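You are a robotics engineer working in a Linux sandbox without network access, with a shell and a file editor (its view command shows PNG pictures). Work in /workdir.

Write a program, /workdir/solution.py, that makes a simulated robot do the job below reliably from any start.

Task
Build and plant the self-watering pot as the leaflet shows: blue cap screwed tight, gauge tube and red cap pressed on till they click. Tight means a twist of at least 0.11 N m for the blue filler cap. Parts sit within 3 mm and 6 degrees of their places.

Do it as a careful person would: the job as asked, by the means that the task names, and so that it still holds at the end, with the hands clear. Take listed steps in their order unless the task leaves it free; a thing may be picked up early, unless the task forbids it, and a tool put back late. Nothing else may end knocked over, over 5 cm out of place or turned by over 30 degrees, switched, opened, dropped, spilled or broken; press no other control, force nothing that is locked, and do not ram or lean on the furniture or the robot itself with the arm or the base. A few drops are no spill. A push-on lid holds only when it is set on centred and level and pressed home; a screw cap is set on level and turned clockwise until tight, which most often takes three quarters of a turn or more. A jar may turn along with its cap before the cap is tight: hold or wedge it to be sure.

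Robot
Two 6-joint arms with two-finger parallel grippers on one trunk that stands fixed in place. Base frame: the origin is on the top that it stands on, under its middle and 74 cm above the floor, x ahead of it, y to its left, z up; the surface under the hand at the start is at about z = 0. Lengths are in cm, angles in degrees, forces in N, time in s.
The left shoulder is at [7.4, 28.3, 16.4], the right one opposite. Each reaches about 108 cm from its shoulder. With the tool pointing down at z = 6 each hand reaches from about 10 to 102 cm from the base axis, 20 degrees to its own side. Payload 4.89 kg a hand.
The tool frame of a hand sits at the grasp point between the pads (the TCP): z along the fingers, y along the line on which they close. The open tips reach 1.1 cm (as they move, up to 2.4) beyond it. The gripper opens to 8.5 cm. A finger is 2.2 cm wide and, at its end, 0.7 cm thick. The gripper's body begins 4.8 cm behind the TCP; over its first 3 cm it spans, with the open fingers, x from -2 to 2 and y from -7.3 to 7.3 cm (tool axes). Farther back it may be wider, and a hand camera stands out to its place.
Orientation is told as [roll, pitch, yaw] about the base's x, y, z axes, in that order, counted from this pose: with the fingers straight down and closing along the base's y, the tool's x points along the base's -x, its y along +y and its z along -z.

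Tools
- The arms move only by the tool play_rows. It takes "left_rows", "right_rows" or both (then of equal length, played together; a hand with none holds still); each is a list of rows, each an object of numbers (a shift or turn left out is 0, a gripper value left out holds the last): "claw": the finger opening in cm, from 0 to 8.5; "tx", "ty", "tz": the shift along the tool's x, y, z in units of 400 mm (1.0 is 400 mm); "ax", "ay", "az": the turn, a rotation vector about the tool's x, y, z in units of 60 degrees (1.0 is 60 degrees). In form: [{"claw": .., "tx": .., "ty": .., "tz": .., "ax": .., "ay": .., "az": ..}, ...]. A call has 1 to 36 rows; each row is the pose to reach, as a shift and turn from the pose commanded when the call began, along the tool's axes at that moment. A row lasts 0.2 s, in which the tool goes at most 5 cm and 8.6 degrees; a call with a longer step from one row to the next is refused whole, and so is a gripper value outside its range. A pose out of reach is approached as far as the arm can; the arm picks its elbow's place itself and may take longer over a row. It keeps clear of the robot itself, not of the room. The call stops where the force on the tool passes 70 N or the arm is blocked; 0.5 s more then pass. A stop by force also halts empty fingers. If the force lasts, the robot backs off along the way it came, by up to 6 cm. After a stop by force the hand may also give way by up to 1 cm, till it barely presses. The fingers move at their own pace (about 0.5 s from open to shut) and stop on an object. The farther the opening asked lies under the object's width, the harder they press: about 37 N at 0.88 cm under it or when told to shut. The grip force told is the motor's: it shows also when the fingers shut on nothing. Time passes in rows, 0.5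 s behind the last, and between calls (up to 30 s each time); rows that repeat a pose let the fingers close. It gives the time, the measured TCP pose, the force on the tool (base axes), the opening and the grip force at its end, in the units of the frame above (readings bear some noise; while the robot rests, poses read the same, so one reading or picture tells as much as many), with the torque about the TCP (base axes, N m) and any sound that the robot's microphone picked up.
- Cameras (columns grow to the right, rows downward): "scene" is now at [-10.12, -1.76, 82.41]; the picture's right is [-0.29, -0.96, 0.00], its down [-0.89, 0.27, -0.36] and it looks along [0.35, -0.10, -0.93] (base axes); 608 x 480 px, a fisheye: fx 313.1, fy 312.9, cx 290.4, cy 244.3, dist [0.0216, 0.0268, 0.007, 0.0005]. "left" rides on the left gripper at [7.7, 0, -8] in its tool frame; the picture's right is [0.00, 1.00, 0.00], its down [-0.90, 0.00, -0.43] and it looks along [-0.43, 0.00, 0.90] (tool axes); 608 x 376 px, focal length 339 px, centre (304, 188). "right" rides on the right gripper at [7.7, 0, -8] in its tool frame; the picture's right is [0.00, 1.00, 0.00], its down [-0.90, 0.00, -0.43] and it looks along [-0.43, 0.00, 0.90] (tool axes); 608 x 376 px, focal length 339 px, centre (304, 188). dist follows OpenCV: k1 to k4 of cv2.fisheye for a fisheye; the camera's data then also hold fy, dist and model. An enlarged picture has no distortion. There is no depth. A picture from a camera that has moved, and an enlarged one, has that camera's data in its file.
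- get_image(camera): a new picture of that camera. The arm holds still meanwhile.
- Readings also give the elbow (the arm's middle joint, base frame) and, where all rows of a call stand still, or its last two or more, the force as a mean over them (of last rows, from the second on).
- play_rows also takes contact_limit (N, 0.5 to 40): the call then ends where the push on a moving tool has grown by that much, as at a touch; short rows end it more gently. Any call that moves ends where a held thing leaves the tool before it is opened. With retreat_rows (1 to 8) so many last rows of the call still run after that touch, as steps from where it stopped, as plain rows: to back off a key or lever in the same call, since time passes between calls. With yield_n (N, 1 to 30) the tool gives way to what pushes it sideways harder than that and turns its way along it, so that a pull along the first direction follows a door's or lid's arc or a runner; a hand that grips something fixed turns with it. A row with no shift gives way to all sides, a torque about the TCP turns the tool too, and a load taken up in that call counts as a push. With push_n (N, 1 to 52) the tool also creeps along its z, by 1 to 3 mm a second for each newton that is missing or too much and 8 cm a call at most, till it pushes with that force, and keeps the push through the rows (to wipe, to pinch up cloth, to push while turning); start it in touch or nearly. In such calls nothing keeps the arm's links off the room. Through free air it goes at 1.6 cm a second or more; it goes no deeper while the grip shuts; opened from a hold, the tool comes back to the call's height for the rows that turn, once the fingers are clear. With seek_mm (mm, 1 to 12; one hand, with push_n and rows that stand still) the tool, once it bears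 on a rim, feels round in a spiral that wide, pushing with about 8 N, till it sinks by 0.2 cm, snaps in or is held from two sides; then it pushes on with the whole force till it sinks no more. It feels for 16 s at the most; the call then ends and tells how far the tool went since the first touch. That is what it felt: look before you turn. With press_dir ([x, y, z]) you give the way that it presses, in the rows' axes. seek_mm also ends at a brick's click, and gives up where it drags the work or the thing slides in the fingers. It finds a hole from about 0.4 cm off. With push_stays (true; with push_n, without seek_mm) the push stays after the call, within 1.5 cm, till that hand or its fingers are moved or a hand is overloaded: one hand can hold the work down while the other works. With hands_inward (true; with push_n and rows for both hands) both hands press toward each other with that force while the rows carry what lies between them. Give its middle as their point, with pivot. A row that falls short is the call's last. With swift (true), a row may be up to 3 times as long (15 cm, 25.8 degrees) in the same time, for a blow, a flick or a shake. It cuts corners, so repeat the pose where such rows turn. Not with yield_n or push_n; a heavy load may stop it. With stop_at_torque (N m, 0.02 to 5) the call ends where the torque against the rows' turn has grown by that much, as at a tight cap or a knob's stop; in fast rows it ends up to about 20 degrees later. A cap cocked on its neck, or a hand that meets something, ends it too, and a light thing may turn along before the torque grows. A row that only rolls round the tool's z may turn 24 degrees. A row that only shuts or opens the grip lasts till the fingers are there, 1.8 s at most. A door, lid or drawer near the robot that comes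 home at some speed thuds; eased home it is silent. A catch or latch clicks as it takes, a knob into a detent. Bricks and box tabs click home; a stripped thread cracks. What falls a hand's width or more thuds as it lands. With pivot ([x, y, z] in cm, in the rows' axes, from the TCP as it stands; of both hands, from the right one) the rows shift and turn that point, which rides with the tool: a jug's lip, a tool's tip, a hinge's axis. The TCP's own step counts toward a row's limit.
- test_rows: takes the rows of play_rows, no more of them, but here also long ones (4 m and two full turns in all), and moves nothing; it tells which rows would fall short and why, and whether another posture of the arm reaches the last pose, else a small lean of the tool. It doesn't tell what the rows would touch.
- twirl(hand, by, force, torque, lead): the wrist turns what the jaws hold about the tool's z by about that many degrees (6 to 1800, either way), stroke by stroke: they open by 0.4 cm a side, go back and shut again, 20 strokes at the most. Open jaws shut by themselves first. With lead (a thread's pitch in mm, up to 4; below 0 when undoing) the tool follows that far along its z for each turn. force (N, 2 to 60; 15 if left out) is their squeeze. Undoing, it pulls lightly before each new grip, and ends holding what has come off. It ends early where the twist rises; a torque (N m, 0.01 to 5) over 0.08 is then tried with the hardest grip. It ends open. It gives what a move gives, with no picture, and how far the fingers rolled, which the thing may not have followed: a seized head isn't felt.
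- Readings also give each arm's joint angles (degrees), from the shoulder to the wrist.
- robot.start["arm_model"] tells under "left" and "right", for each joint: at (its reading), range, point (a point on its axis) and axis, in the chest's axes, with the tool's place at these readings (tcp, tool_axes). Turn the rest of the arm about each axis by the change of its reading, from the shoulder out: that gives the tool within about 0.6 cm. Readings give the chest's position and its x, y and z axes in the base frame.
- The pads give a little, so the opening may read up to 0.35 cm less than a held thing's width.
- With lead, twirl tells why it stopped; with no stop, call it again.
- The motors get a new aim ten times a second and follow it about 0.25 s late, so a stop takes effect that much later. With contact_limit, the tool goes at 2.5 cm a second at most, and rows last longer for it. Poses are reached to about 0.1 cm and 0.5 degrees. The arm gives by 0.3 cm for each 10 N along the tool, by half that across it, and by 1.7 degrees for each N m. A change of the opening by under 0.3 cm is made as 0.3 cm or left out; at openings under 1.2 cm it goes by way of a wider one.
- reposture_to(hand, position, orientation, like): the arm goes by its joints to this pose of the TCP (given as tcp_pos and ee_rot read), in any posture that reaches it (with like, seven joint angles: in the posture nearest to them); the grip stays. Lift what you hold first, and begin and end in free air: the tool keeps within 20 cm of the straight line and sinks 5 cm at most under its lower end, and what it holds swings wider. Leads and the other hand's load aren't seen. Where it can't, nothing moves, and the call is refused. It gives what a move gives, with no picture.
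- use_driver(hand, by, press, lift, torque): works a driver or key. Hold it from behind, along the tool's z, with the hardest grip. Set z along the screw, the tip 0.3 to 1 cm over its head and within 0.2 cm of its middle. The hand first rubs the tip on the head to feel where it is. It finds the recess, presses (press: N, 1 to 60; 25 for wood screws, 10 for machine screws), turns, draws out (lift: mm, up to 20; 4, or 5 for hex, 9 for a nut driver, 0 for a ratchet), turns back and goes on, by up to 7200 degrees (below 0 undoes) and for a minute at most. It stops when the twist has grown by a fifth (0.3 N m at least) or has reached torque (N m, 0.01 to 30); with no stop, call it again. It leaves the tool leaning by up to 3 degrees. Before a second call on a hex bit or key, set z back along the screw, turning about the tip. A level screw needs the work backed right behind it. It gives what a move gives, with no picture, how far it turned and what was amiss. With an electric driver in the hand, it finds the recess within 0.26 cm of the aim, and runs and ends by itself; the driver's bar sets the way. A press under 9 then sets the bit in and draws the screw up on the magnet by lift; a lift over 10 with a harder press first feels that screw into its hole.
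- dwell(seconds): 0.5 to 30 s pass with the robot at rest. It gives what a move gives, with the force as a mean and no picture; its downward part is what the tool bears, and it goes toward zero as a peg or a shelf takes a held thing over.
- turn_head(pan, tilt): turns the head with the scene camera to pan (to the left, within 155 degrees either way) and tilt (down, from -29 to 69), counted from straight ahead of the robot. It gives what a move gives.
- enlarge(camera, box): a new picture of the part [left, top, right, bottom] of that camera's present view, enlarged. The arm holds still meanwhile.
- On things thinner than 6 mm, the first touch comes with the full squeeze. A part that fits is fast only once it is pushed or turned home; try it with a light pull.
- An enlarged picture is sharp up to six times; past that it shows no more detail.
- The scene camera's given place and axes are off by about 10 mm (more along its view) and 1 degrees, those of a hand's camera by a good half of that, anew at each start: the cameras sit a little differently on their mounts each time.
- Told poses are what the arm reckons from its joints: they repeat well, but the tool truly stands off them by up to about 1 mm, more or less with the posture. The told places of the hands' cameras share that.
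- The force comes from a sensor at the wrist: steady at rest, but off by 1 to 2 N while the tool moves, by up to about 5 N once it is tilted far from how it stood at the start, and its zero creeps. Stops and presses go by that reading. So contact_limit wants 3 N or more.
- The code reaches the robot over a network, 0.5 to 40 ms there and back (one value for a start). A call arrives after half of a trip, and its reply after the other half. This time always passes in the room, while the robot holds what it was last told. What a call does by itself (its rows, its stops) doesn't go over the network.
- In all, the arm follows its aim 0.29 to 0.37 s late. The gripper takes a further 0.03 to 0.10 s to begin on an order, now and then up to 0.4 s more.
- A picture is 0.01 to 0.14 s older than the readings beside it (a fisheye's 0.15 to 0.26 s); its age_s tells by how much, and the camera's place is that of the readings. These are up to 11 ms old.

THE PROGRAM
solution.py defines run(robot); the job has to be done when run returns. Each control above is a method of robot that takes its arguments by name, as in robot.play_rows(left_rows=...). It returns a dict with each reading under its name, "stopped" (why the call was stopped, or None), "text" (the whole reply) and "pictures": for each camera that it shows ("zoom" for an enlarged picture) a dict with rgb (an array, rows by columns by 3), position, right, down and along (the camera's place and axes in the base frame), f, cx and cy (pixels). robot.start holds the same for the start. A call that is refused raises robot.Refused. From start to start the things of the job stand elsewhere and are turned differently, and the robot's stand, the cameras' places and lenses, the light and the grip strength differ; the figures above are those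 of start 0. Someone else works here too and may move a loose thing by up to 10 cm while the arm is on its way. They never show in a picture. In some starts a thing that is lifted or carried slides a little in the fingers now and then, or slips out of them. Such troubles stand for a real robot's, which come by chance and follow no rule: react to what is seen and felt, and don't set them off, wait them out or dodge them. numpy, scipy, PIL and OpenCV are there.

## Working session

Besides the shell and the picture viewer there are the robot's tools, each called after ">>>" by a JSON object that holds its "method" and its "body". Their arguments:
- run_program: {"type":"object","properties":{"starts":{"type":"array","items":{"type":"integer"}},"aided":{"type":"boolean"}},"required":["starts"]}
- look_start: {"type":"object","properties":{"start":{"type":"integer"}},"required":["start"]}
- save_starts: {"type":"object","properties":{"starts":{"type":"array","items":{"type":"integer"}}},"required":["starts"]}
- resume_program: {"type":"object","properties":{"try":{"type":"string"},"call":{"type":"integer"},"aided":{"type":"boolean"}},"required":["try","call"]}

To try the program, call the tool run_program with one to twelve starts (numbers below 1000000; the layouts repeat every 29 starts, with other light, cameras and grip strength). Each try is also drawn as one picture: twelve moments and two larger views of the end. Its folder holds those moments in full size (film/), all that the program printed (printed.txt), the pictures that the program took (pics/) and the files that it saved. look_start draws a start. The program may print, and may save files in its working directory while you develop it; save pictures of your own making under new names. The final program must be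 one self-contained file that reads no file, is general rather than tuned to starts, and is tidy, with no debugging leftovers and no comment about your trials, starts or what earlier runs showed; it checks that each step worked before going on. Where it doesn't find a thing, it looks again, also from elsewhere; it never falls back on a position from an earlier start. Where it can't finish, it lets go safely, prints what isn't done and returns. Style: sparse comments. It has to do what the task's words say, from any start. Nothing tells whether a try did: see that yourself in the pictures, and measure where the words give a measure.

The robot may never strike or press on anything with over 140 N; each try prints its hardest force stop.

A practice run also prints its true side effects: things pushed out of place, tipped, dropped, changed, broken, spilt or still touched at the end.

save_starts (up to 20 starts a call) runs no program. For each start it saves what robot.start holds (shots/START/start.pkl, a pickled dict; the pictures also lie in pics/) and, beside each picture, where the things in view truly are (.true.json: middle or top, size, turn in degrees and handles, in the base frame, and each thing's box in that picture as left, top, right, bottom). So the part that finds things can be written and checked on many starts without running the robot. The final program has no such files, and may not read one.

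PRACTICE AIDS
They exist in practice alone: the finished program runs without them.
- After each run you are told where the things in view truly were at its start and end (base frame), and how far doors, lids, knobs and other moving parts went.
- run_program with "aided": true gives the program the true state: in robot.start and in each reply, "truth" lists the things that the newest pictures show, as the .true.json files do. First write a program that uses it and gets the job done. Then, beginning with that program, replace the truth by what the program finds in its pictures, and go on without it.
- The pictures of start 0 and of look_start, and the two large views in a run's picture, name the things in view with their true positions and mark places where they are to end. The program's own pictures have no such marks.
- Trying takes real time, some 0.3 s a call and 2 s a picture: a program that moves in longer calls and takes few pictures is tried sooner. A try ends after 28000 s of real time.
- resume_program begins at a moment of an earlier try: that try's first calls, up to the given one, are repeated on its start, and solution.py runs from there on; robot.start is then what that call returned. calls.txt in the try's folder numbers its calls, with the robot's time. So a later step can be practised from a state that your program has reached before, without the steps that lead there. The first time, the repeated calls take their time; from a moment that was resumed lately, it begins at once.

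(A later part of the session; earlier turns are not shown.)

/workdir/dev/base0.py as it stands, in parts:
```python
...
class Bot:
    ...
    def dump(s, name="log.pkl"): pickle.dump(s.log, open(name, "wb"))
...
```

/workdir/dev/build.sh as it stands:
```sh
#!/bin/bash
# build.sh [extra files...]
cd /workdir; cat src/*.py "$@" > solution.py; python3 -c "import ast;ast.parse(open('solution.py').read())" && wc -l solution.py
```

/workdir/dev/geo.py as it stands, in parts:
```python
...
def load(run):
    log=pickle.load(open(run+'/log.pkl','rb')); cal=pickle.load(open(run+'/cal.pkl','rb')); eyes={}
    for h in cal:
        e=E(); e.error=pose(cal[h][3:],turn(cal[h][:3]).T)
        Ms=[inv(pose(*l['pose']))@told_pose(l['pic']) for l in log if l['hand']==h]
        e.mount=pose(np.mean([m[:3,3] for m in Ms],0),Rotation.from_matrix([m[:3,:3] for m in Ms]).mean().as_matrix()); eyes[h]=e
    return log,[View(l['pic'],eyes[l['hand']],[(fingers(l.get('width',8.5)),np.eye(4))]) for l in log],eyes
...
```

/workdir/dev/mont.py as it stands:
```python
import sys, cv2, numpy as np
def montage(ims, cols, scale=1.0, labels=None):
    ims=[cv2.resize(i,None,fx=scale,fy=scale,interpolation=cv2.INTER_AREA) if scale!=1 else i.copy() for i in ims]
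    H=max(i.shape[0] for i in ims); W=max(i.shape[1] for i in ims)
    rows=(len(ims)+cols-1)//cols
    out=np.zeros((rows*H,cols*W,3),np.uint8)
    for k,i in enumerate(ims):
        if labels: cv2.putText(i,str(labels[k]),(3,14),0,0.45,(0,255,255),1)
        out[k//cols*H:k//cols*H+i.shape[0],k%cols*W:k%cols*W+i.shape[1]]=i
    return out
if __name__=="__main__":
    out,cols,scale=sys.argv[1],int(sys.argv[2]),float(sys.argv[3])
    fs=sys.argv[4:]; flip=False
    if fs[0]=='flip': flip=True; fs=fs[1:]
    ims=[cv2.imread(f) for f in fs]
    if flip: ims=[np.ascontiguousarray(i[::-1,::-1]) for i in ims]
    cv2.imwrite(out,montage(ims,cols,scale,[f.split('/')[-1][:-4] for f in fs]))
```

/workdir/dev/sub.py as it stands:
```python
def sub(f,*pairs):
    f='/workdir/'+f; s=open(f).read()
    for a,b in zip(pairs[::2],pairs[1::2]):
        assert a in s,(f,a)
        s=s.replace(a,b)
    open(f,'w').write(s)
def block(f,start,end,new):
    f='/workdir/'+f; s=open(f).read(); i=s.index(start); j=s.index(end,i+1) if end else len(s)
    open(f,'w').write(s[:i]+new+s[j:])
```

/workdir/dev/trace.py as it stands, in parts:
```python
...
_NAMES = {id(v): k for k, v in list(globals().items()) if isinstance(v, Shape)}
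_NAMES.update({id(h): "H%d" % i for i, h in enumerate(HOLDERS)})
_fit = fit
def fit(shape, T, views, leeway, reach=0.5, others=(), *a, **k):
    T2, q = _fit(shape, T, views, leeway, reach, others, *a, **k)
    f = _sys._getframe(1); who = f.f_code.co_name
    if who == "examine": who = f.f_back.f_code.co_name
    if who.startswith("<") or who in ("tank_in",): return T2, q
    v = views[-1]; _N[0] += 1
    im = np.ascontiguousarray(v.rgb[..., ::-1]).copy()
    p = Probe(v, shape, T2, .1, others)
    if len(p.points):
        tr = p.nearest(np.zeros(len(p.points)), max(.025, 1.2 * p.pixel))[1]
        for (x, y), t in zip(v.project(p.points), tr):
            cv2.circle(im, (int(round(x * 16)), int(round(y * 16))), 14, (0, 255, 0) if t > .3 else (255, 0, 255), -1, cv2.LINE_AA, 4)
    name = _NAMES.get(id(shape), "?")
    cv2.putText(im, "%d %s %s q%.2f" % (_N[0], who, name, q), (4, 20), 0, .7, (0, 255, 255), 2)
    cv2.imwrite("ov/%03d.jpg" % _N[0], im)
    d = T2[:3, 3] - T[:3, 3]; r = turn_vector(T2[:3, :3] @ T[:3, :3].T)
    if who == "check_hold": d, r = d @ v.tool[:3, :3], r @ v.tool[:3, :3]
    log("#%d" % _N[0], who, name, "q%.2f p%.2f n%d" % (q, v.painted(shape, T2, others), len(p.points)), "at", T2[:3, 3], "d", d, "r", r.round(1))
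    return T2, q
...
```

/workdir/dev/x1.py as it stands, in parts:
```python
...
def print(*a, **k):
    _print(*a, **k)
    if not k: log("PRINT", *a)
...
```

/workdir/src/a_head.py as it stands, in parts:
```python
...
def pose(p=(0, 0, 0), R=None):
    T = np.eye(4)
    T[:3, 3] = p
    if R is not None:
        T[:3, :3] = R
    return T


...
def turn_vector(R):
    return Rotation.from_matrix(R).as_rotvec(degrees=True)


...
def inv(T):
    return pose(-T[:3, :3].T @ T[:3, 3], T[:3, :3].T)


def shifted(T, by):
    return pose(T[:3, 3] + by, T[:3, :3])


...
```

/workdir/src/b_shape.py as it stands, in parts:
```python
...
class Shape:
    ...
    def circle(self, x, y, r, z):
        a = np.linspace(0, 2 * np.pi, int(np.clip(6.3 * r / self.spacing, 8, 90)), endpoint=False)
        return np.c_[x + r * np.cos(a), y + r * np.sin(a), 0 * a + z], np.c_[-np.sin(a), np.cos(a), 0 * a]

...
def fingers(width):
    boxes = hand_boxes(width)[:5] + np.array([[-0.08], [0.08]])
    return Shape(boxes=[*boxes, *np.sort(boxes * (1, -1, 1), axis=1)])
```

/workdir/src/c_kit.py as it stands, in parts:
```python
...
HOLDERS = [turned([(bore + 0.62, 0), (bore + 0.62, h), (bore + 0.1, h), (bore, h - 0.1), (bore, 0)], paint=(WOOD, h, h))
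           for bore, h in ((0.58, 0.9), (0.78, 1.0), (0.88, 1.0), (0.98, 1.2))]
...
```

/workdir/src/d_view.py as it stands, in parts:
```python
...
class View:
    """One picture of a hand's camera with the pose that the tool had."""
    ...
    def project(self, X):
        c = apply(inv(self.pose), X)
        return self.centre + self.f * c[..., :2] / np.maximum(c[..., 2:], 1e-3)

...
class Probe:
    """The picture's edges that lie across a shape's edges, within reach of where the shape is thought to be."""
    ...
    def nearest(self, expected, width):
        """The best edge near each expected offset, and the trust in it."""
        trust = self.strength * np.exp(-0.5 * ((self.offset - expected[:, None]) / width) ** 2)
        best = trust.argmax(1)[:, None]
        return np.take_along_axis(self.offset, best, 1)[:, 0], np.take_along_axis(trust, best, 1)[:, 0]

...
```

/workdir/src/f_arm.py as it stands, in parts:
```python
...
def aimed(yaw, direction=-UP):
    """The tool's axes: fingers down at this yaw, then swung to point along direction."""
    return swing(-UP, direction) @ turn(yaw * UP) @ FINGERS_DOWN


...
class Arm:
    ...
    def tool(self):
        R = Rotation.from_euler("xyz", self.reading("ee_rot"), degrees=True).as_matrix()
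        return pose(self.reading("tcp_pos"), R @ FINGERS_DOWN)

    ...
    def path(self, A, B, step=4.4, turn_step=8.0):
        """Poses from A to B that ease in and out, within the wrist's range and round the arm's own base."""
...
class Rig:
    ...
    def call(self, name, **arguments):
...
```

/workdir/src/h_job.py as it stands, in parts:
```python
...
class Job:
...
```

View /workdir/runs/015_start8/film.png

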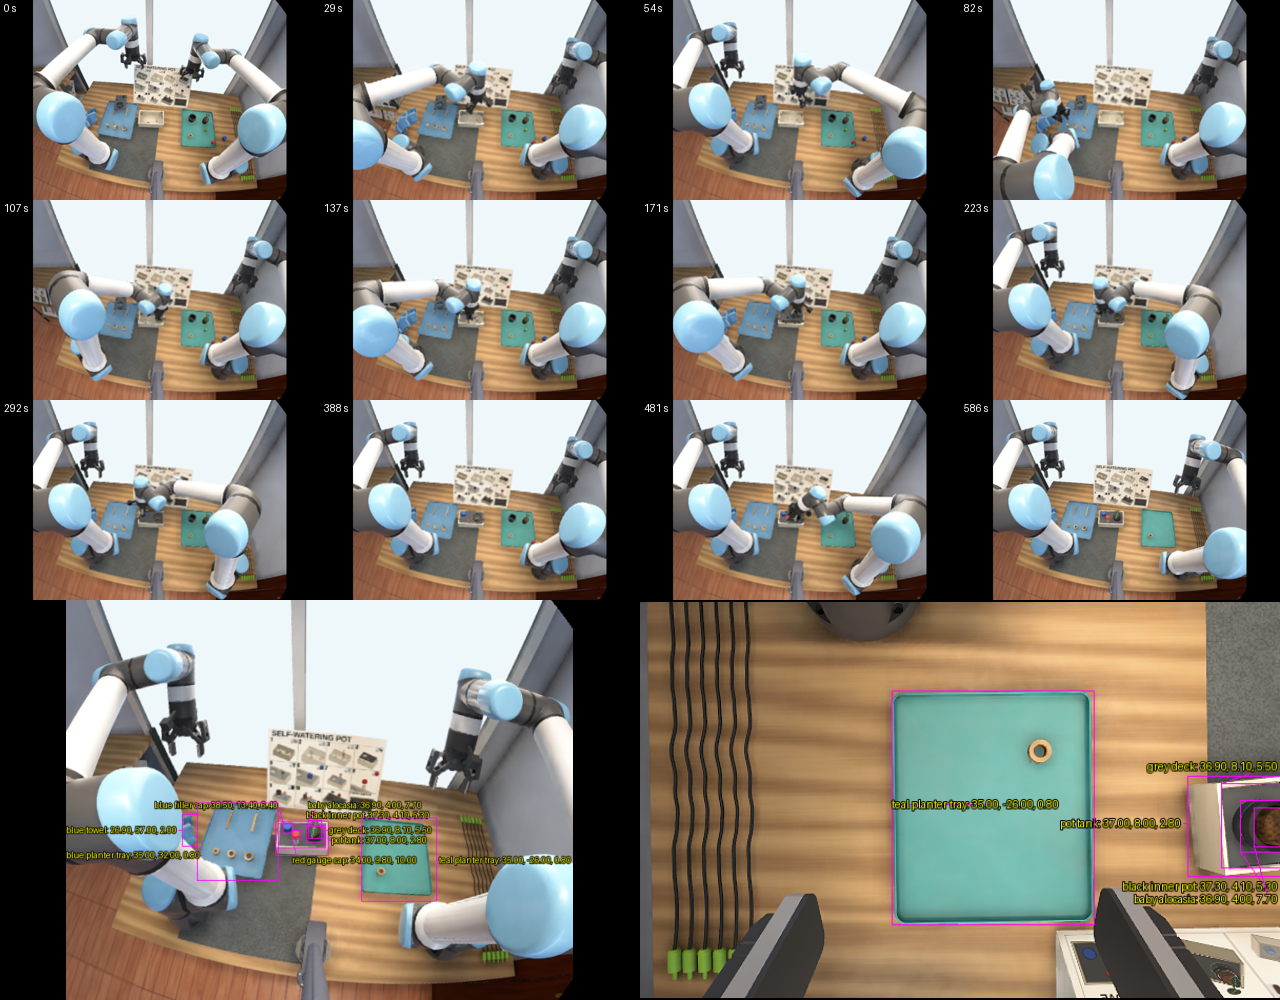

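```bash
cd /workdir && grep -n "STRAINER" runs/015_start0/log.txt | head -3 | cut -c1-200; python3 dev/mont.py /tmp/m.jpg 3 0.7 runs/015_start0/ov/{078,079}.jpg runs/015_start1/ov/{113,114,125,138,148,149,139}.jpg; grep -n "== strainer" -A140 runs/015_start3/log.txt | grep -v "twirl\|push_n" | cut -c1-190 | head -130
```

```text
41:  71.9 #39 spot STRAINER q0.92 p0.77 n161 at [ 25.55 -31.21   0.4 ] d [-0.    0.04  0.  ] r [0. 0. 0.]
104: 196.7 #78 refit STRAINER q0.02 p0.13 n199 at [ 25.68 -31.18   0.4 ] d [0.13 0.03 0.  ] r [0. 0. 0.]
106: 208.5 #79 spot STRAINER q0.25 p0.27 n170 at [ 35.1  -34.26   0.4 ] d [-0.17  0.    0.  ] r [0. 0. 0.]
100: 183.4 == strainer
101- 183.4 grasp strainer right lean 0 yaw 45 twist 4 room 1.00 G [0.   0.   4.98] 0.2s
102- 194.3 #76 refit STRAINER q0.90 p0.61 n210 at [ 22.13 -10.1    0.  ] d [0.06 0.   0.  ] r [0. 0. 0.]
103- 199.6   r play_rows {'contact_limit': 5} tcp [ 22.18 -10.11   4.99] F [-0.3  0.2 -0.1] M [-0.02 -0.05  0.01] w 4.6 
104- 199.6 #77 refit STRAINER q0.92 p0.48 n217 at [ 22.12 -10.1    0.  ] d [-0.  0.  0.] r [0. 0. 0.]
105- 202.4   grip 0.96 -> 2.08 40.0 F [-0.2  0.   0. ]
106- 204.6 #78 check_hold STRAINER q0.88 p0.32 n175 at [ 22.13 -10.12   1.85] d [ 0.03 -0.01 -0.02] r [ 0.   0.1 -0. ]
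107- 208.7 #79 track_base DECK q0.79 p0.63 n354 at [36.67  1.93  5.1 ] d [0.11 0.11 0.  ] r [ 0.   0.  -0.2]
108- 208.7 #80 check_hold STRAINER q0.88 p0.40 n175 at [33.98 -3.02  8.9 ] d [ 0.01  0.   -0.01] r [0.  0.1 0. ]
109- 208.7 #81 track_base DECK q0.82 p0.69 n268 at [36.67  1.92  5.1 ] d [-0.01 -0.    0.  ] r [0. 0. 0.]
110- 210.3 #82 check_hold STRAINER q0.88 p0.33 n175 at [33.96 -3.03  6.69] d [ 0.01  0.   -0.01] r [-0.  0. -0.]
111- 210.3 #83 track_base DECK q0.75 p0.62 n227 at [36.67  1.91  5.1 ] d [ 0.   -0.01  0.  ] r [0. 0. 0.]
112- 213.8   r play_rows {'contact_limit': 4} tcp [34.02 -2.98 11.11] F [-0.5  0.2  0.1] M [-0.02 -0.07  0.02] w 2.08 stopped in row 8 (right hand): the force on the tool changed by as much 
113- 213.8 rest strainer 2.24
114- 213.8 PRINT strainer: the strainer is caught 2.2 cm over its seat
115- 217.6 #84 track_base DECK q0.80 p0.66 n321 at [36.68  1.94  5.1 ] d [0.01 0.03 0.  ] r [0. 0. 0.]
116- 217.6 #85 check_hold STRAINER q0.88 p0.37 n175 at [34.01 -2.98  8.84] d [-0.01 -0.    0.  ] r [ 0.  -0.1  0. ]
117- 217.6 #86 track_base DECK q0.82 p0.64 n270 at [36.67  1.93  5.1 ] d [-0.   -0.01  0.  ] r [0. 0. 0.]
118- 219.2 #87 check_hold STRAINER q0.89 p0.35 n175 at [34.03 -2.99  6.69] d [ 0.01  0.   -0.01] r [-0.  0. -0.]
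119- 219.2 #88 track_base DECK q0.75 p0.63 n220 at [36.68  1.9   5.1 ] d [ 0.01 -0.03  0.  ] r [0. 0. 0.]
120- 226.4   r play_rows {'contact_limit': 4} tcp [34.01 -2.96  8.92] F [-0.6  0.3  0.1] M [-0.01 -0.09  0.02] w 2.08 stopped in row 26 (right hand): the force on the tool changed by as much
121- 226.4 rest strainer 0.05
122- 227.8   grip 2.96 -> 3.0 0.1 F [-0.3 -0.1  0.2]
123- 230.1 #89 track_base DECK q0.82 p0.65 n169 at [36.73  1.96  5.1 ] d [0.06 0.06 0.  ] r [0. 0. 0.]
124- 230.1 #90 inspect STRAINER q0.87 p0.55 n173 at [34.06 -2.94  3.92] d [-0.03 -0.    0.02] r [ 0.  -0.6 -0. ]
125- 230.1 == blue cap
126- 230.1 grasp blue cap right lean 8 yaw 45 twist 57 room 0.42 G [0.23 0.23 3.5 ] 0.7s
127- 236.9 #91 refit BLUE_CAP q0.77 p0.50 n260 at [ 26.61 -36.01   0.4 ] d [ 0.04 -0.04  0.  ] r [0. 0. 0.]
128- 241.9   r play_rows {'contact_limit': 5} tcp [ 26.9  -35.8    3.92] F [ 0.2 -0.1  0.1] M [0.04 0.04 0.03] w 3.8 
129- 241.9 #92 refit BLUE_CAP q0.81 p0.44 n260 at [ 26.63 -36.     0.4 ] d [0.02 0.01 0.  ] r [0. 0. 0.]
130- 244.7   grip 1.78 -> 2.92 39.9 F [ 0.  -0.3 -0.1]
131- 247.2 #93 check_hold BLUE_CAP q0.79 p0.39 n216 at [ 26.62 -35.97   2.2 ] d [ 0.01  0.03 -0.01] r [ 0.1  0.  -0. ]
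132- 253.3 #94 track_base DECK q0.75 p0.69 n172 at [36.68  2.    5.1 ] d [-0.05  0.04  0.  ] r [ 0.   0.  -0.1]
133- 253.3 #95 check_hold BLUE_CAP q0.73 p0.54 n216 at [34.1  -2.98  9.71] d [ 0.01  0.01 -0.01] r [ 0.   0.1 -0. ]
134- 253.3 #96 track_base DECK q0.72 p0.69 n216 at [36.73  1.96  5.1 ] d [ 0.05 -0.04  0.  ] r [0. 0. 0.]
135- 254.8 #97 check_hold BLUE_CAP q0.74 p0.57 n217 at [34.04 -2.92  7.64] d [ 0.01 -0.   -0.  ] r [0.1 0.1 0. ]
136- 254.8 #98 track_base DECK q0.70 p0.68 n170 at [36.72  1.96  5.1 ] d [-0.01 -0.01  0.  ] r [0. 0. 0.]
137- 256.3 #99 check_hold BLUE_CAP q0.75 p0.59 n217 at [34.08 -3.01  7.61] d [-0. -0. -0.] r [ 0. -0.  0.]
138- 256.3 #100 track_base DECK q0.71 p0.71 n169 at [36.76  1.94  5.1 ] d [ 0.03 -0.01  0.  ] r [ 0.  0. -0.]
139- 262.0   r play_rows {'contact_limit': 4} tcp [34.38 -2.71  9.35] F [ 0.2 -0.8  0.3] M [ 0.08 -0.02  0.03] w 2.92 stopped in row 19 (right hand): the force on the tool changed by as much
140- 262.0 rest blue cap 0.59
141- 263.5   grip 3.78 -> 3.8 0.0 F [ 0.3 -0.7 -0.2]
146- 368.0   grip 0.00 -> 2.96 39.7 F [ 0.2 -0.6  0.4]
150- 376.3   grip 4.18 -> 4.24 0.0 F [-0.2  0.1 -0.1]
151- 378.8 #101 track_base DECK q0.76 p0.79 n99 at [36.7   1.89  5.1 ] d [-0.06 -0.05  0.  ] r [ 0.  0. -0.]
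152- 378.8 #102 inspect BLUE_CAP q0.74 p0.63 n262 at [34.04 -2.98  5.28] d [0.   0.03 0.03] r [-0.1  0.3  0. ]
153- 378.8 == gauge tube
154- 378.8 grasp gauge tube left lean 8 yaw -15 twist -4 room 1.00 G [ 0.27 -0.07  5.17] 0.6s
155- 388.5 #103 refit TUBE q0.70 p1.00 n418 at [23.   25.51  0.4 ] d [0.03 0.04 0.  ] r [0. 0. 0.]
156- 394.1   l play_rows {'contact_limit': 5} tcp [23.28 25.42  5.66] F [ 0.2  0.2 -0.5] M [-0.03  0.04  0.  ] w 4.2 
157- 394.1 #104 refit TUBE q0.74 p1.00 n407 at [23.   25.51  0.4 ] d [-0.  0.  0.] r [0. 0. 0.]
158- 396.9   grip 0.64 -> 1.76 39.9 F [ 0.2 -1.4  2.1]
159- 399.2 #105 check_hold TUBE q0.75 p1.00 n344 at [23.   25.54  2.19] d [ 0.04  0.02 -0.04] r [ 0.  -0.2 -0. ]
160- 403.8 #106 track_base DECK q0.71 p0.73 n414 at [36.66  1.83  5.1 ] d [-0.03 -0.06  0.  ] r [ 0.   0.  -0.1]
161- 403.8 #107 check_hold TUBE q0.67 p1.00 n344 at [39.15 -0.43 10.8 ] d [ 0.02  0.   -0.02] r [-0. -0.  0.]
162- 403.8 #108 track_base DECK q0.60 p0.81 n123 at [36.78  1.85  5.1 ] d [0.12 0.02 0.  ] r [0. 0. 0.]
163- 405.4 #109 check_hold TUBE q0.64 p1.00 n342 at [39.33 -0.5   8.74] d [ 0. -0. -0.] r [-0.  0.  0.]
164- 405.4 #110 track_base DECK q0.53 p0.79 n129 at [36.82  1.84  5.1 ] d [ 0.03 -0.01  0.  ] r [0. 0. 0.]
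165- 411.4   l play_rows {'contact_limit': 4} tcp [39.54 -0.77 11.61] F [ 0.4  0.9 -0.2] M [-0.14  0.04  0.01] w 1.76 
166- 411.4 #111 check_hold TUBE q0.67 p1.00 n335 at [39.34 -0.52  6.48] d [-0.    0.   -0.01] r [-0.  -0.1  0. ]
167- 411.4 #112 track_base DECK q0.48 p0.78 n141 at [36.84  1.9   5.1 ] d [0.02 0.05 0.  ] r [0. 0. 0.]
168- 415.3   l play_rows {'contact_limit': 4} tcp [39.47 -0.72 11.04] F [-0.4 -0.1  0.2] M [-0.02  0.02 -0.02] w 1.76 stopped in row 9 (left hand): the force on the tool changed by as much a
169- 415.3 rest gauge tube 0.81
170- 415.3 PRINT gauge tube: the gauge tube is caught 0.8 cm over its seat
171- 419.1 #113 track_base DECK q0.73 p0.73 n357 at [36.63  1.85  5.1 ] d [-0.21 -0.05  0.  ] r [ 0.   0.  -0.6]
172- 419.1 #114 check_hold TUBE q0.68 p1.00 n344 at [39.28 -0.44 10.82] d [ 0. -0. -0.] r [ 0.1 -0.  -0. ]
173- 419.1 #115 track_base DECK q0.58 p0.78 n119 at [36.65  1.86  5.1 ] d [0.02 0.02 0.  ] r [0. 0. 0.]
174- 420.6 #116 check_hold TUBE q0.64 p1.00 n343 at [39.23 -0.51  8.64] d [ 0.   -0.    0.01] r [0.  0.1 0. ]
175- 420.6 #117 track_base DECK q0.52 p0.77 n130 at [36.66  1.87  5.1 ] d [0. 0. 0.] r [0. 0. 0.]
176- 422.0 #118 check_hold TUBE q0.64 p1.00 n343 at [39.11 -0.6   8.71] d [-0. -0.  0.] r [ 0. -0.  0.]
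177- 422.0 #119 track_base DECK q0.52 p0.74 n131 at [36.78  1.86  5.1 ] d [ 0.12 -0.    0.  ] r [ 0.  0. -0.]
178- 428.3   l play_rows {'contact_limit': 4} tcp [39.47 -0.75 11.57] F [ 1.   0.9 -0.3] M [-0.13  0.13  0.02] w 1.76 
179- 428.3 #120 check_hold TUBE q0.67 p1.00 n334 at [39.26 -0.51  6.44] d [-0.  0. -0.] r [-0.1 -0.   0. ]
180- 428.3 #121 track_base DECK q0.42 p0.80 n146 at [36.79  1.87  5.1 ] d [0.02 0.01 0.  ] r [ 0.  0. -0.]
181- 432.1   l play_rows {'contact_limit': 4} tcp [39.43 -0.75 10.96] F [ 0.1 -0.3 -0.2] M [-0.04  0.03  0.01] w 1.76 stopped in row 9 (left hand): the force on the tool changed by as much a
182- 432.1 rest gauge tube 0.73
183- 432.1 PRINT gauge tube: the gauge tube is caught 0.7 cm over its seat
184- 435.9 #122 track_base DECK q0.73 p0.73 n393 at [36.72  1.84  5.1 ] d [-0.07 -0.03  0.  ] r [0.  0.  0.8]
185- 435.9 #123 check_hold TUBE q0.67 p1.00 n343 at [39.28 -0.6  10.76] d [-0. -0. -0.] r [ 0.1 -0.  -0. ]
186- 435.9 #124 track_base DECK q0.61 p0.76 n123 at [36.81  1.85  5.1 ] d [0.09 0.01 0.  ] r [ 0.  0. -0.]
187- 437.4 #125 check_hold TUBE q0.64 p1.00 n343 at [39.36 -0.43  8.74] d [ 0.01 -0.   -0.  ] r [-0.  0.  0.]
188- 437.4 #126 track_base DECK q0.56 p0.78 n128 at [36.8   1.86  5.1 ] d [-0.01  0.02  0.  ] r [ 0.  0. -0.]
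189- 443.5   l play_rows {'contact_limit': 4} tcp [39.54 -0.76 11.67] F [ 0.6  0.2 -0.4] M [-0.04  0.09  0.01] w 1.76 
190- 443.5 #127 check_hold TUBE q0.67 p1.00 n335 at [39.38 -0.5   6.55] d [-0. -0. -0.] r [-0.  0.  0.]
191- 443.5 #128 track_base DECK q0.46 p0.77 n140 at [36.84  1.84  5.1 ] d [ 0.04 -0.03  0.  ] r [0. 0. 0.]
192- 444.9 #129 check_hold TUBE q0.66 p1.00 n335 at [39.34 -0.48  6.42] d [-0.  0.  0.] r [-0.  0.  0.]
193- 444.9 #130 track_base DECK q0.47 p0.79 n142 at [36.83  1.85  5.1 ] d [-0.01  0.01  0.  ] r [ 0.  0. -0.]
194- 448.5   l play_rows {'contact_limit': 4} tcp [39.54 -0.8  11.07] F [ 0.3  0.3 -0.4] M [-0.03  0.1   0.02] w 1.76 stopped in row 8 (left hand): the force on the tool changed by as much a
195- 448.5 rest gauge tube 0.84
196- 448.5 PRINT gauge tube: the gauge tube is caught 0.8 cm over its seat
197- 453.7 #131 track_base DECK q0.74 p0.68 n417 at [36.7   1.85  5.1 ] d [-0.13 -0.    0.  ] r [0.  0.  0.4]
198- 453.7 #132 check_hold TUBE q0.61 p1.00 n343 at [39.38 -0.56 10.8 ] d [ 0.01 -0.   -0.02] r [ 0.  -0.1 -0. ]
199- 453.7 #133 track_base DECK q0.61 p0.80 n211 at [36.72  1.86  5.1 ] d [0.02 0.01 0.  ] r [ 0.  0. -0.]
200- 455.3 #134 check_hold TUBE q0.65 p1.00 n343 at [39.18 -0.39  8.75] d [-0.  0.  0.] r [ 0.  0. -0.]
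201- 455.3 #135 track_base DECK q0.62 p0.78 n220 at [36.74  1.85  5.1 ] d [ 0.02 -0.01  0.  ] r [0. 0. 0.]
202- 456.7 #136 check_hold TUBE q0.65 p1.00 n342 at [39.23 -0.49  8.71] d [0. 0. 0.] r [-0.   0.1  0. ]
203- 456.7 #137 track_base DECK q0.61 p0.80 n217 at [36.77  1.84  5.1 ] d [ 0.02 -0.01  0.  ] r [ 0.  0. -0.]
204- 462.8   l play_rows {'contact_limit': 4} tcp [39.53 -0.59 11.57] F [0.4 0.  0.2] M [-0.01  0.06  0.  ] w 1.76 
205- 462.8 #138 check_hold TUBE q0.69 p1.00 n334 at [39.23 -0.48  6.44] d [-0.01 -0.    0.01] r [ 0.  -0.1  0. ]
206- 462.8 #139 track_base DECK q0.50 p0.76 n202 at [36.84  1.86  5.1 ] d [0.07 0.02 0.  ] r [0. 0. 0.]
207- 464.3 #140 check_hold TUBE q0.68 p1.00 n334 at [39.08 -0.28  6.37] d [-0.  0.  0.] r [-0.  0. -0.]
208- 464.3 #141 track_base DECK q0.34 p0.73 n204 at [37.02  1.97  5.1 ] d [0.18 0.11 0.  ] r [0. 0. 0.]
209- 465.7 #142 check_hold TUBE q0.68 p1.00 n331 at [38.95 -0.02  6.42] d [-0.    0.    0.01] r [ 0.  0. -0.]
210- 465.7 #143 track_base DECK q0.25 p0.75 n230 at [37.03  2.    5.1 ] d [0.02 0.03 0.  ] r [0. 0. 0.]
211- 465.7 rest gauge tube 1.32
212- 465.7 PRINT gauge tube: the tank is not where it was
213- 475.9 #144 track_base DECK q0.26 p0.62 n258 at [37.05  2.14  3.38] d [0.53 0.28 0.  ] r [0.  0.  0.1]
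214- 475.9 #145 check_hold TUBE q0.67 p1.00 n106 at [37.87  0.01  7.39] d [-0.02  0.    0.  ] r [-0.  -0.1 -0. ]
215- 475.9 #146 track_base DECK q0.00 p1.00 n0 at [37.05  2.14  3.38] d [0. 0. 0.] r [ 0.  0. -0.]
216- 475.9 rest gauge tube 4.01
217- 475.9 PRINT gauge tube: the tank is not where it was
218- 489.9   l play_rows {} tcp [36.64  1.14  8.43] F [ 0.3 -0.2  1.5] M [ 0.03  0.02 -0.03] w 1.76 stopped in row 3 (left hand): the force on the tool passed its limit at 70 N (the readings
219- 489.9 PRINT gauge tube: the left hand did not get there (stopped in row 3 (left hand): the force on the tool passed its limit at 70 N (the readings are from after the stop); the command
220- 492.4   l play_rows {} tcp [36.6   1.17 12.36] F [ 0.5 -0.5 -1.2] M [ 0.12  0.04 -0.02] w 1.76  stops so far: 1, the hardest at 70 N
221- 492.4 PRINT trouble the gauge tube would not go on
222- 492.4 PRINT cpu 32
```

View /tmp/m.jpg

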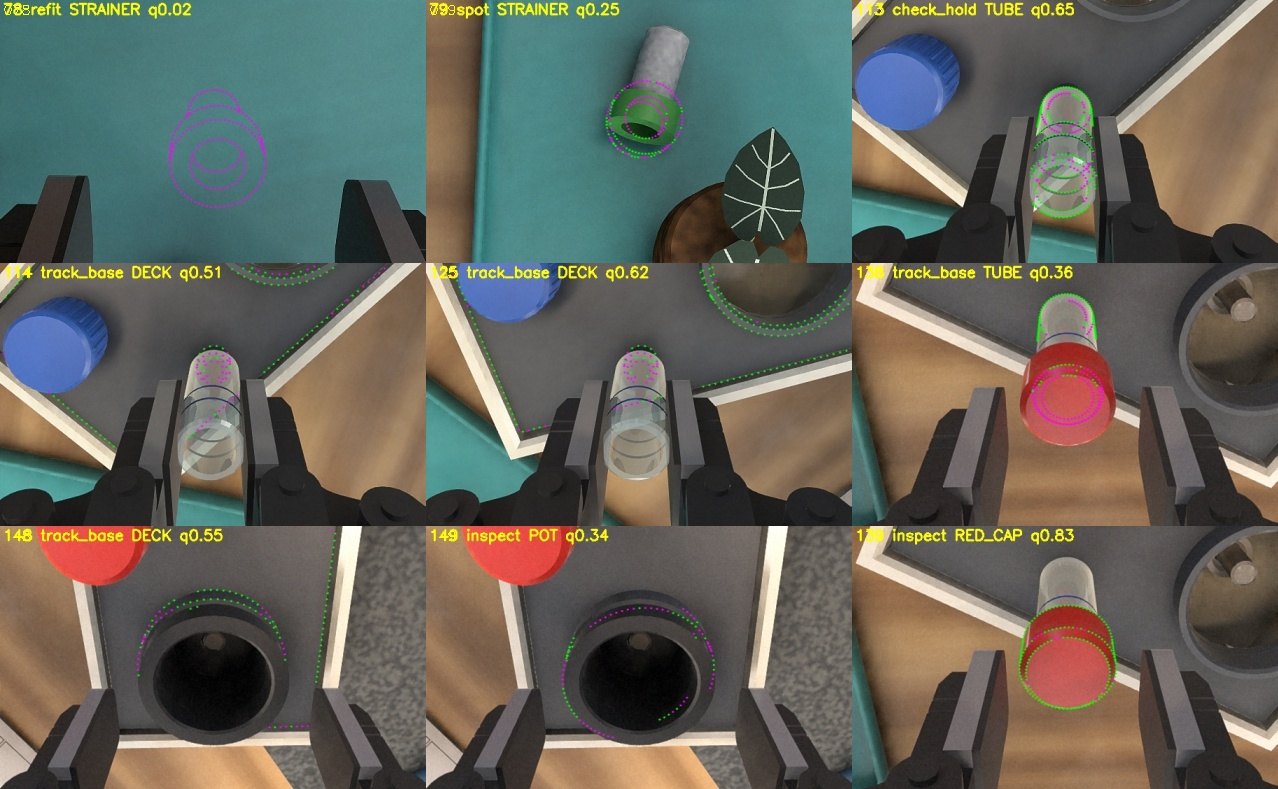

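```bash
cd /workdir && cat > /tmp/e.py <<'EOF'
exec(open('/workdir/dev/sub.py').read())
sub('dev/trace.py', """    name = _NAMES.get(id(shape), "?")
""", """    name = _NAMES.get(id(shape), "?")
    _pickle.dump(dict(shape=name, T=T, T2=T2, leeway=leeway, reach=reach, a=a, k=k, others=[(_NAMES.get(id(s)), X) for s, X in others],
                      views=[_pack(x) for x in views]), open("ov/%03d.pkl" % _N[0], "wb"))
""", "_fit = fit\n", """def _pack(v):
    return dict(jpg=cv2.imencode(".jpg", v.rgb, [1, 95])[1], f=v.f, cx=v.centre[0] + .5, cy=v.centre[1] + .5, tool=v.tool, pose=v.pose,
                width=2 * (v.blockers[0][0].boxes[0][0][1] + .08), load=[(_NAMES.get(id(s)), X) for s, X in v.blockers[1:]])
_fit = fit
""")
EOF
python3 /tmp/e.py
cat > dev/lib.py <<'EOF'
import glob, pickle, sys, json
for _f in sorted(glob.glob('/workdir/src/*.py')): exec(compile(open(_f).read(), _f, 'exec'))
np.set_printoptions(precision=2, suppress=True, linewidth=170)
def named(n): return HOLDERS[int(n[1])] if n[0] == 'H' and n[1].isdigit() else globals()[n]
def unpack(p):
    return View(dict(rgb=cv2.imdecode(p['jpg'], 1), f=p['f'], cx=p['cx'], cy=p['cy']), p['tool'], inv(p['tool']) @ p['pose'],
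                [(fingers(p['width']), np.eye(4))] + [(named(n), X) for n, X in p['load']])
def loadfit(run, n):
    d = pickle.load(open(f'/workdir/runs/{run}/ov/{n:03d}.pkl', 'rb'))
    d['views'] = [unpack(p) for p in d['views']]; d['name'] = d['shape']; d['shape'] = named(d['shape'])
    d['others'] = [(named(n), X) for n, X in d['others'] if n]
    return d
def overlay(v, shape, T, others=(), text=''):
    im = np.ascontiguousarray(v.rgb[..., ::-1]).copy()
    p = Probe(v, shape, T, .1, others)
    if len(p.points):
        tr = p.nearest(np.zeros(len(p.points)), max(.025, 1.2 * p.pixel))[1]
        for (x, y), t in zip(v.project(p.points), tr):
            cv2.circle(im, (int(round(x * 16)), int(round(y * 16))), 14, (0, 255, 0) if t > .3 else (255, 0, 255), -1, cv2.LINE_AA, 4)
    cv2.putText(im, text, (4, 20), 0, .7, (0, 255, 255), 2)
    return im
def grid(ims, out='/tmp/m.jpg', cols=3, scale=.7):
    ims = [cv2.resize(i, (int(608 * scale), int(376 * scale)), interpolation=cv2.INTER_AREA) for i in ims]
    ims += [0 * ims[0]] * (-len(ims) % cols)
    cv2.imwrite(out, np.vstack([np.hstack(ims[i:i + cols]) for i in range(0, len(ims), cols)]))
EOF
cat > dev/x2.py <<'EOF'
def run(robot):
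    job = Job(robot); arm = job.arm
    cmd = [arm.tool]
    def step(goal, n=3, tag="", **o):
        # exact bookkeeping of the commanded pose
        A = cmd[0]
        poses = arm.path(A, goal, o.pop("step", 4.4)); poses += poses[-1:] * (n - 1)
        rows = []
        for T in poses:
            s = inv(A) @ T; v = np.r_[s[:3, 3] / 40, turn_vector(s[:3, :3]) / 60]
            rows.append(dict(zip(("tx", "ty", "tz", "ax", "ay", "az"), map(float, v))))
        job.rig.call("play_rows", left_rows=rows, **o); cmd[0] = goal
        T = arm.tool
        print(tag, "err", (T[:3, 3] - goal[:3, 3]).round(2), turn_vector(T[:3, :3] @ goal[:3, :3].T).round(2))
    P = pose((36, 4, 22), aimed(-15))
    step(pose((45, 20, 25), aimed(-5)), tag="far"); step(P, tag="far")
    for i in range(2): step(P, tag="same")
    job.rig.call("dwell", seconds=1); print("dwell", arm.tool[:3, 3] - P[:3, 3])
    for d in [(.1,0,0),(.2,0,0),(.1,0,0),(0,0,0),(0,.1,0),(0,.2,0),(0,0,0),(0,0,-1),(0,0,-2),(0,0,-3),(0,0,-3),(.05,0,-3),(.1,0,-3),(.15,0,-3)]:
        step(shifted(P, d), tag=str(d))
    for z in (4, 5, 6):
        step(shifted(P, (.15, 0, -z)), tag="cl%d" % z, step=.12, contact_limit=4)
    for z in (5, 4, 5):
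        step(shifted(P, (.15, 0, -z)), n=10, tag="long%d" % z)
EOF
dev/build.sh dev/x2.py
```

```text
1247 solution.py
```

>>> {"method": "run_program", "body": {"starts": [3]}}

```text
start 3: the program ran to its end; ended at 45 s after 25 calls; force stops 0; side effects: none; picture: runs/016_start3/film.png
truly, at the start (base frame, cm): pot tank middle [36.6, 1.8, 2.8], turned -97.0 degrees; grey deck middle [32.3, 32.9, 1.8], turned -101.0 degrees; green strainer middle [22.0, -10.2, 1.7], turned 119.0 degrees; black inner pot middle [35.0, -21.8, 2.6], turned -91.0 degrees; baby alocasia middle [34.1, -31.8, 4.5], turned -91.0 degrees; blue filler cap middle [26.5, -36.0, 1.6], turned 35.0 degrees; red gauge cap middle [26.9, -9.5, 0.7], turned -31.0 degrees; self-watering pot leaflet middle [55.5, 3.0, 13.3], turned -90.0 degrees; blue planter tray middle [30.0, 32.0, 0.8], turned -90.0 degrees; teal planter tray middle [28.9, -26.6, 0.8], turned -91.0 degrees
truly, at the end (base frame, cm): pot tank middle [36.6, 1.8, 2.8], turned -97.0 degrees; grey deck middle [32.3, 32.9, 1.8], turned -101.0 degrees; green strainer middle [22.0, -10.2, 1.7], turned 119.0 degrees; black inner pot middle [35.0, -21.8, 2.6], turned -91.0 degrees; baby alocasia middle [34.1, -31.8, 4.5], turned -91.0 degrees; blue filler cap middle [26.5, -36.0, 1.6], turned 35.0 degrees; red gauge cap middle [26.9, -9.5, 0.7], turned -31.0 degrees; self-watering pot leaflet middle [55.5, 3.0, 13.3], turned -90.0 degrees; blue planter tray middle [30.0, 32.0, 0.8], turned -90.0 degrees; teal planter tray middle [28.9, -26.6, 0.8], turned -91.0 degrees
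far err [-0.01  0.01  0.01] [-0.2   0.02 -0.  ]
far err [0.02 0.01 0.06] [-0.22 -0.05  0.2 ]
same err [0.02 0.01 0.05] [-0.19  0.05  0.2 ]
same err [0.02 0.01 0.05] [-0.19  0.05  0.2 ]
dwell [0.02 0.01 0.05]
(0.1, 0, 0) err [ 0.01 -0.03  0.03] [-0.19  0.05  0.2 ]
(0.2, 0, 0) err [0.   0.01 0.  ] [-0.19  0.05  0.2 ]
(0.1, 0, 0) err [ 0.04 -0.02  0.03] [-0.19  0.05  0.2 ]
(0, 0, 0) err [ 0.03 -0.08  0.05] [-0.19  0.05  0.2 ]
(0, 0.1, 0) err [ 0.   -0.06  0.03] [-0.19  0.05  0.2 ]
(0, 0.2, 0) err [ 0.06 -0.05  0.03] [-0.19  0.05  0.2 ]
(0, 0, 0) err [-0.01  0.04  0.03] [-0.19  0.05  0.2 ]
(0, 0, -1) err [-0.02  0.04  0.03] [-0.19  0.05  0.2 ]
(0, 0, -2) err [0.01 0.01 0.08] [-0.19  0.05  0.2 ]
(0, 0, -3) err [0.01 0.01 0.03] [-0.19  0.05  0.2 ]
(0, 0, -3) err [0.01 0.01 0.04] [-0.19  0.05  0.2 ]
(0.05, 0, -3) err [-0.04  0.01  0.04] [-0.19  0.05  0.2 ]
(0.1, 0, -3) err [ 0.04 -0.03  0.03] [-0.19  0.05  0.2 ]
(0.15, 0, -3) err [-0.01 -0.04  0.04] [-0.19  0.05  0.2 ]
cl4 err [-0.02 -0.04  0.03] [-0.19  0.05  0.2 ]
cl5 err [ 0.04 -0.06  0.06] [-0.19  0.05  0.2 ]
cl6 err [ 0.01 -0.01  0.05] [-0.19  0.05  0.2 ]
long5 err [0.01 0.   0.  ] [-0.19  0.05  0.2 ]
long4 err [-0.02  0.03  0.01] [-0.19  0.05  0.2 ]
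long5 err [0.   0.05 0.05] [-0.19  0.05  0.2 ]
```

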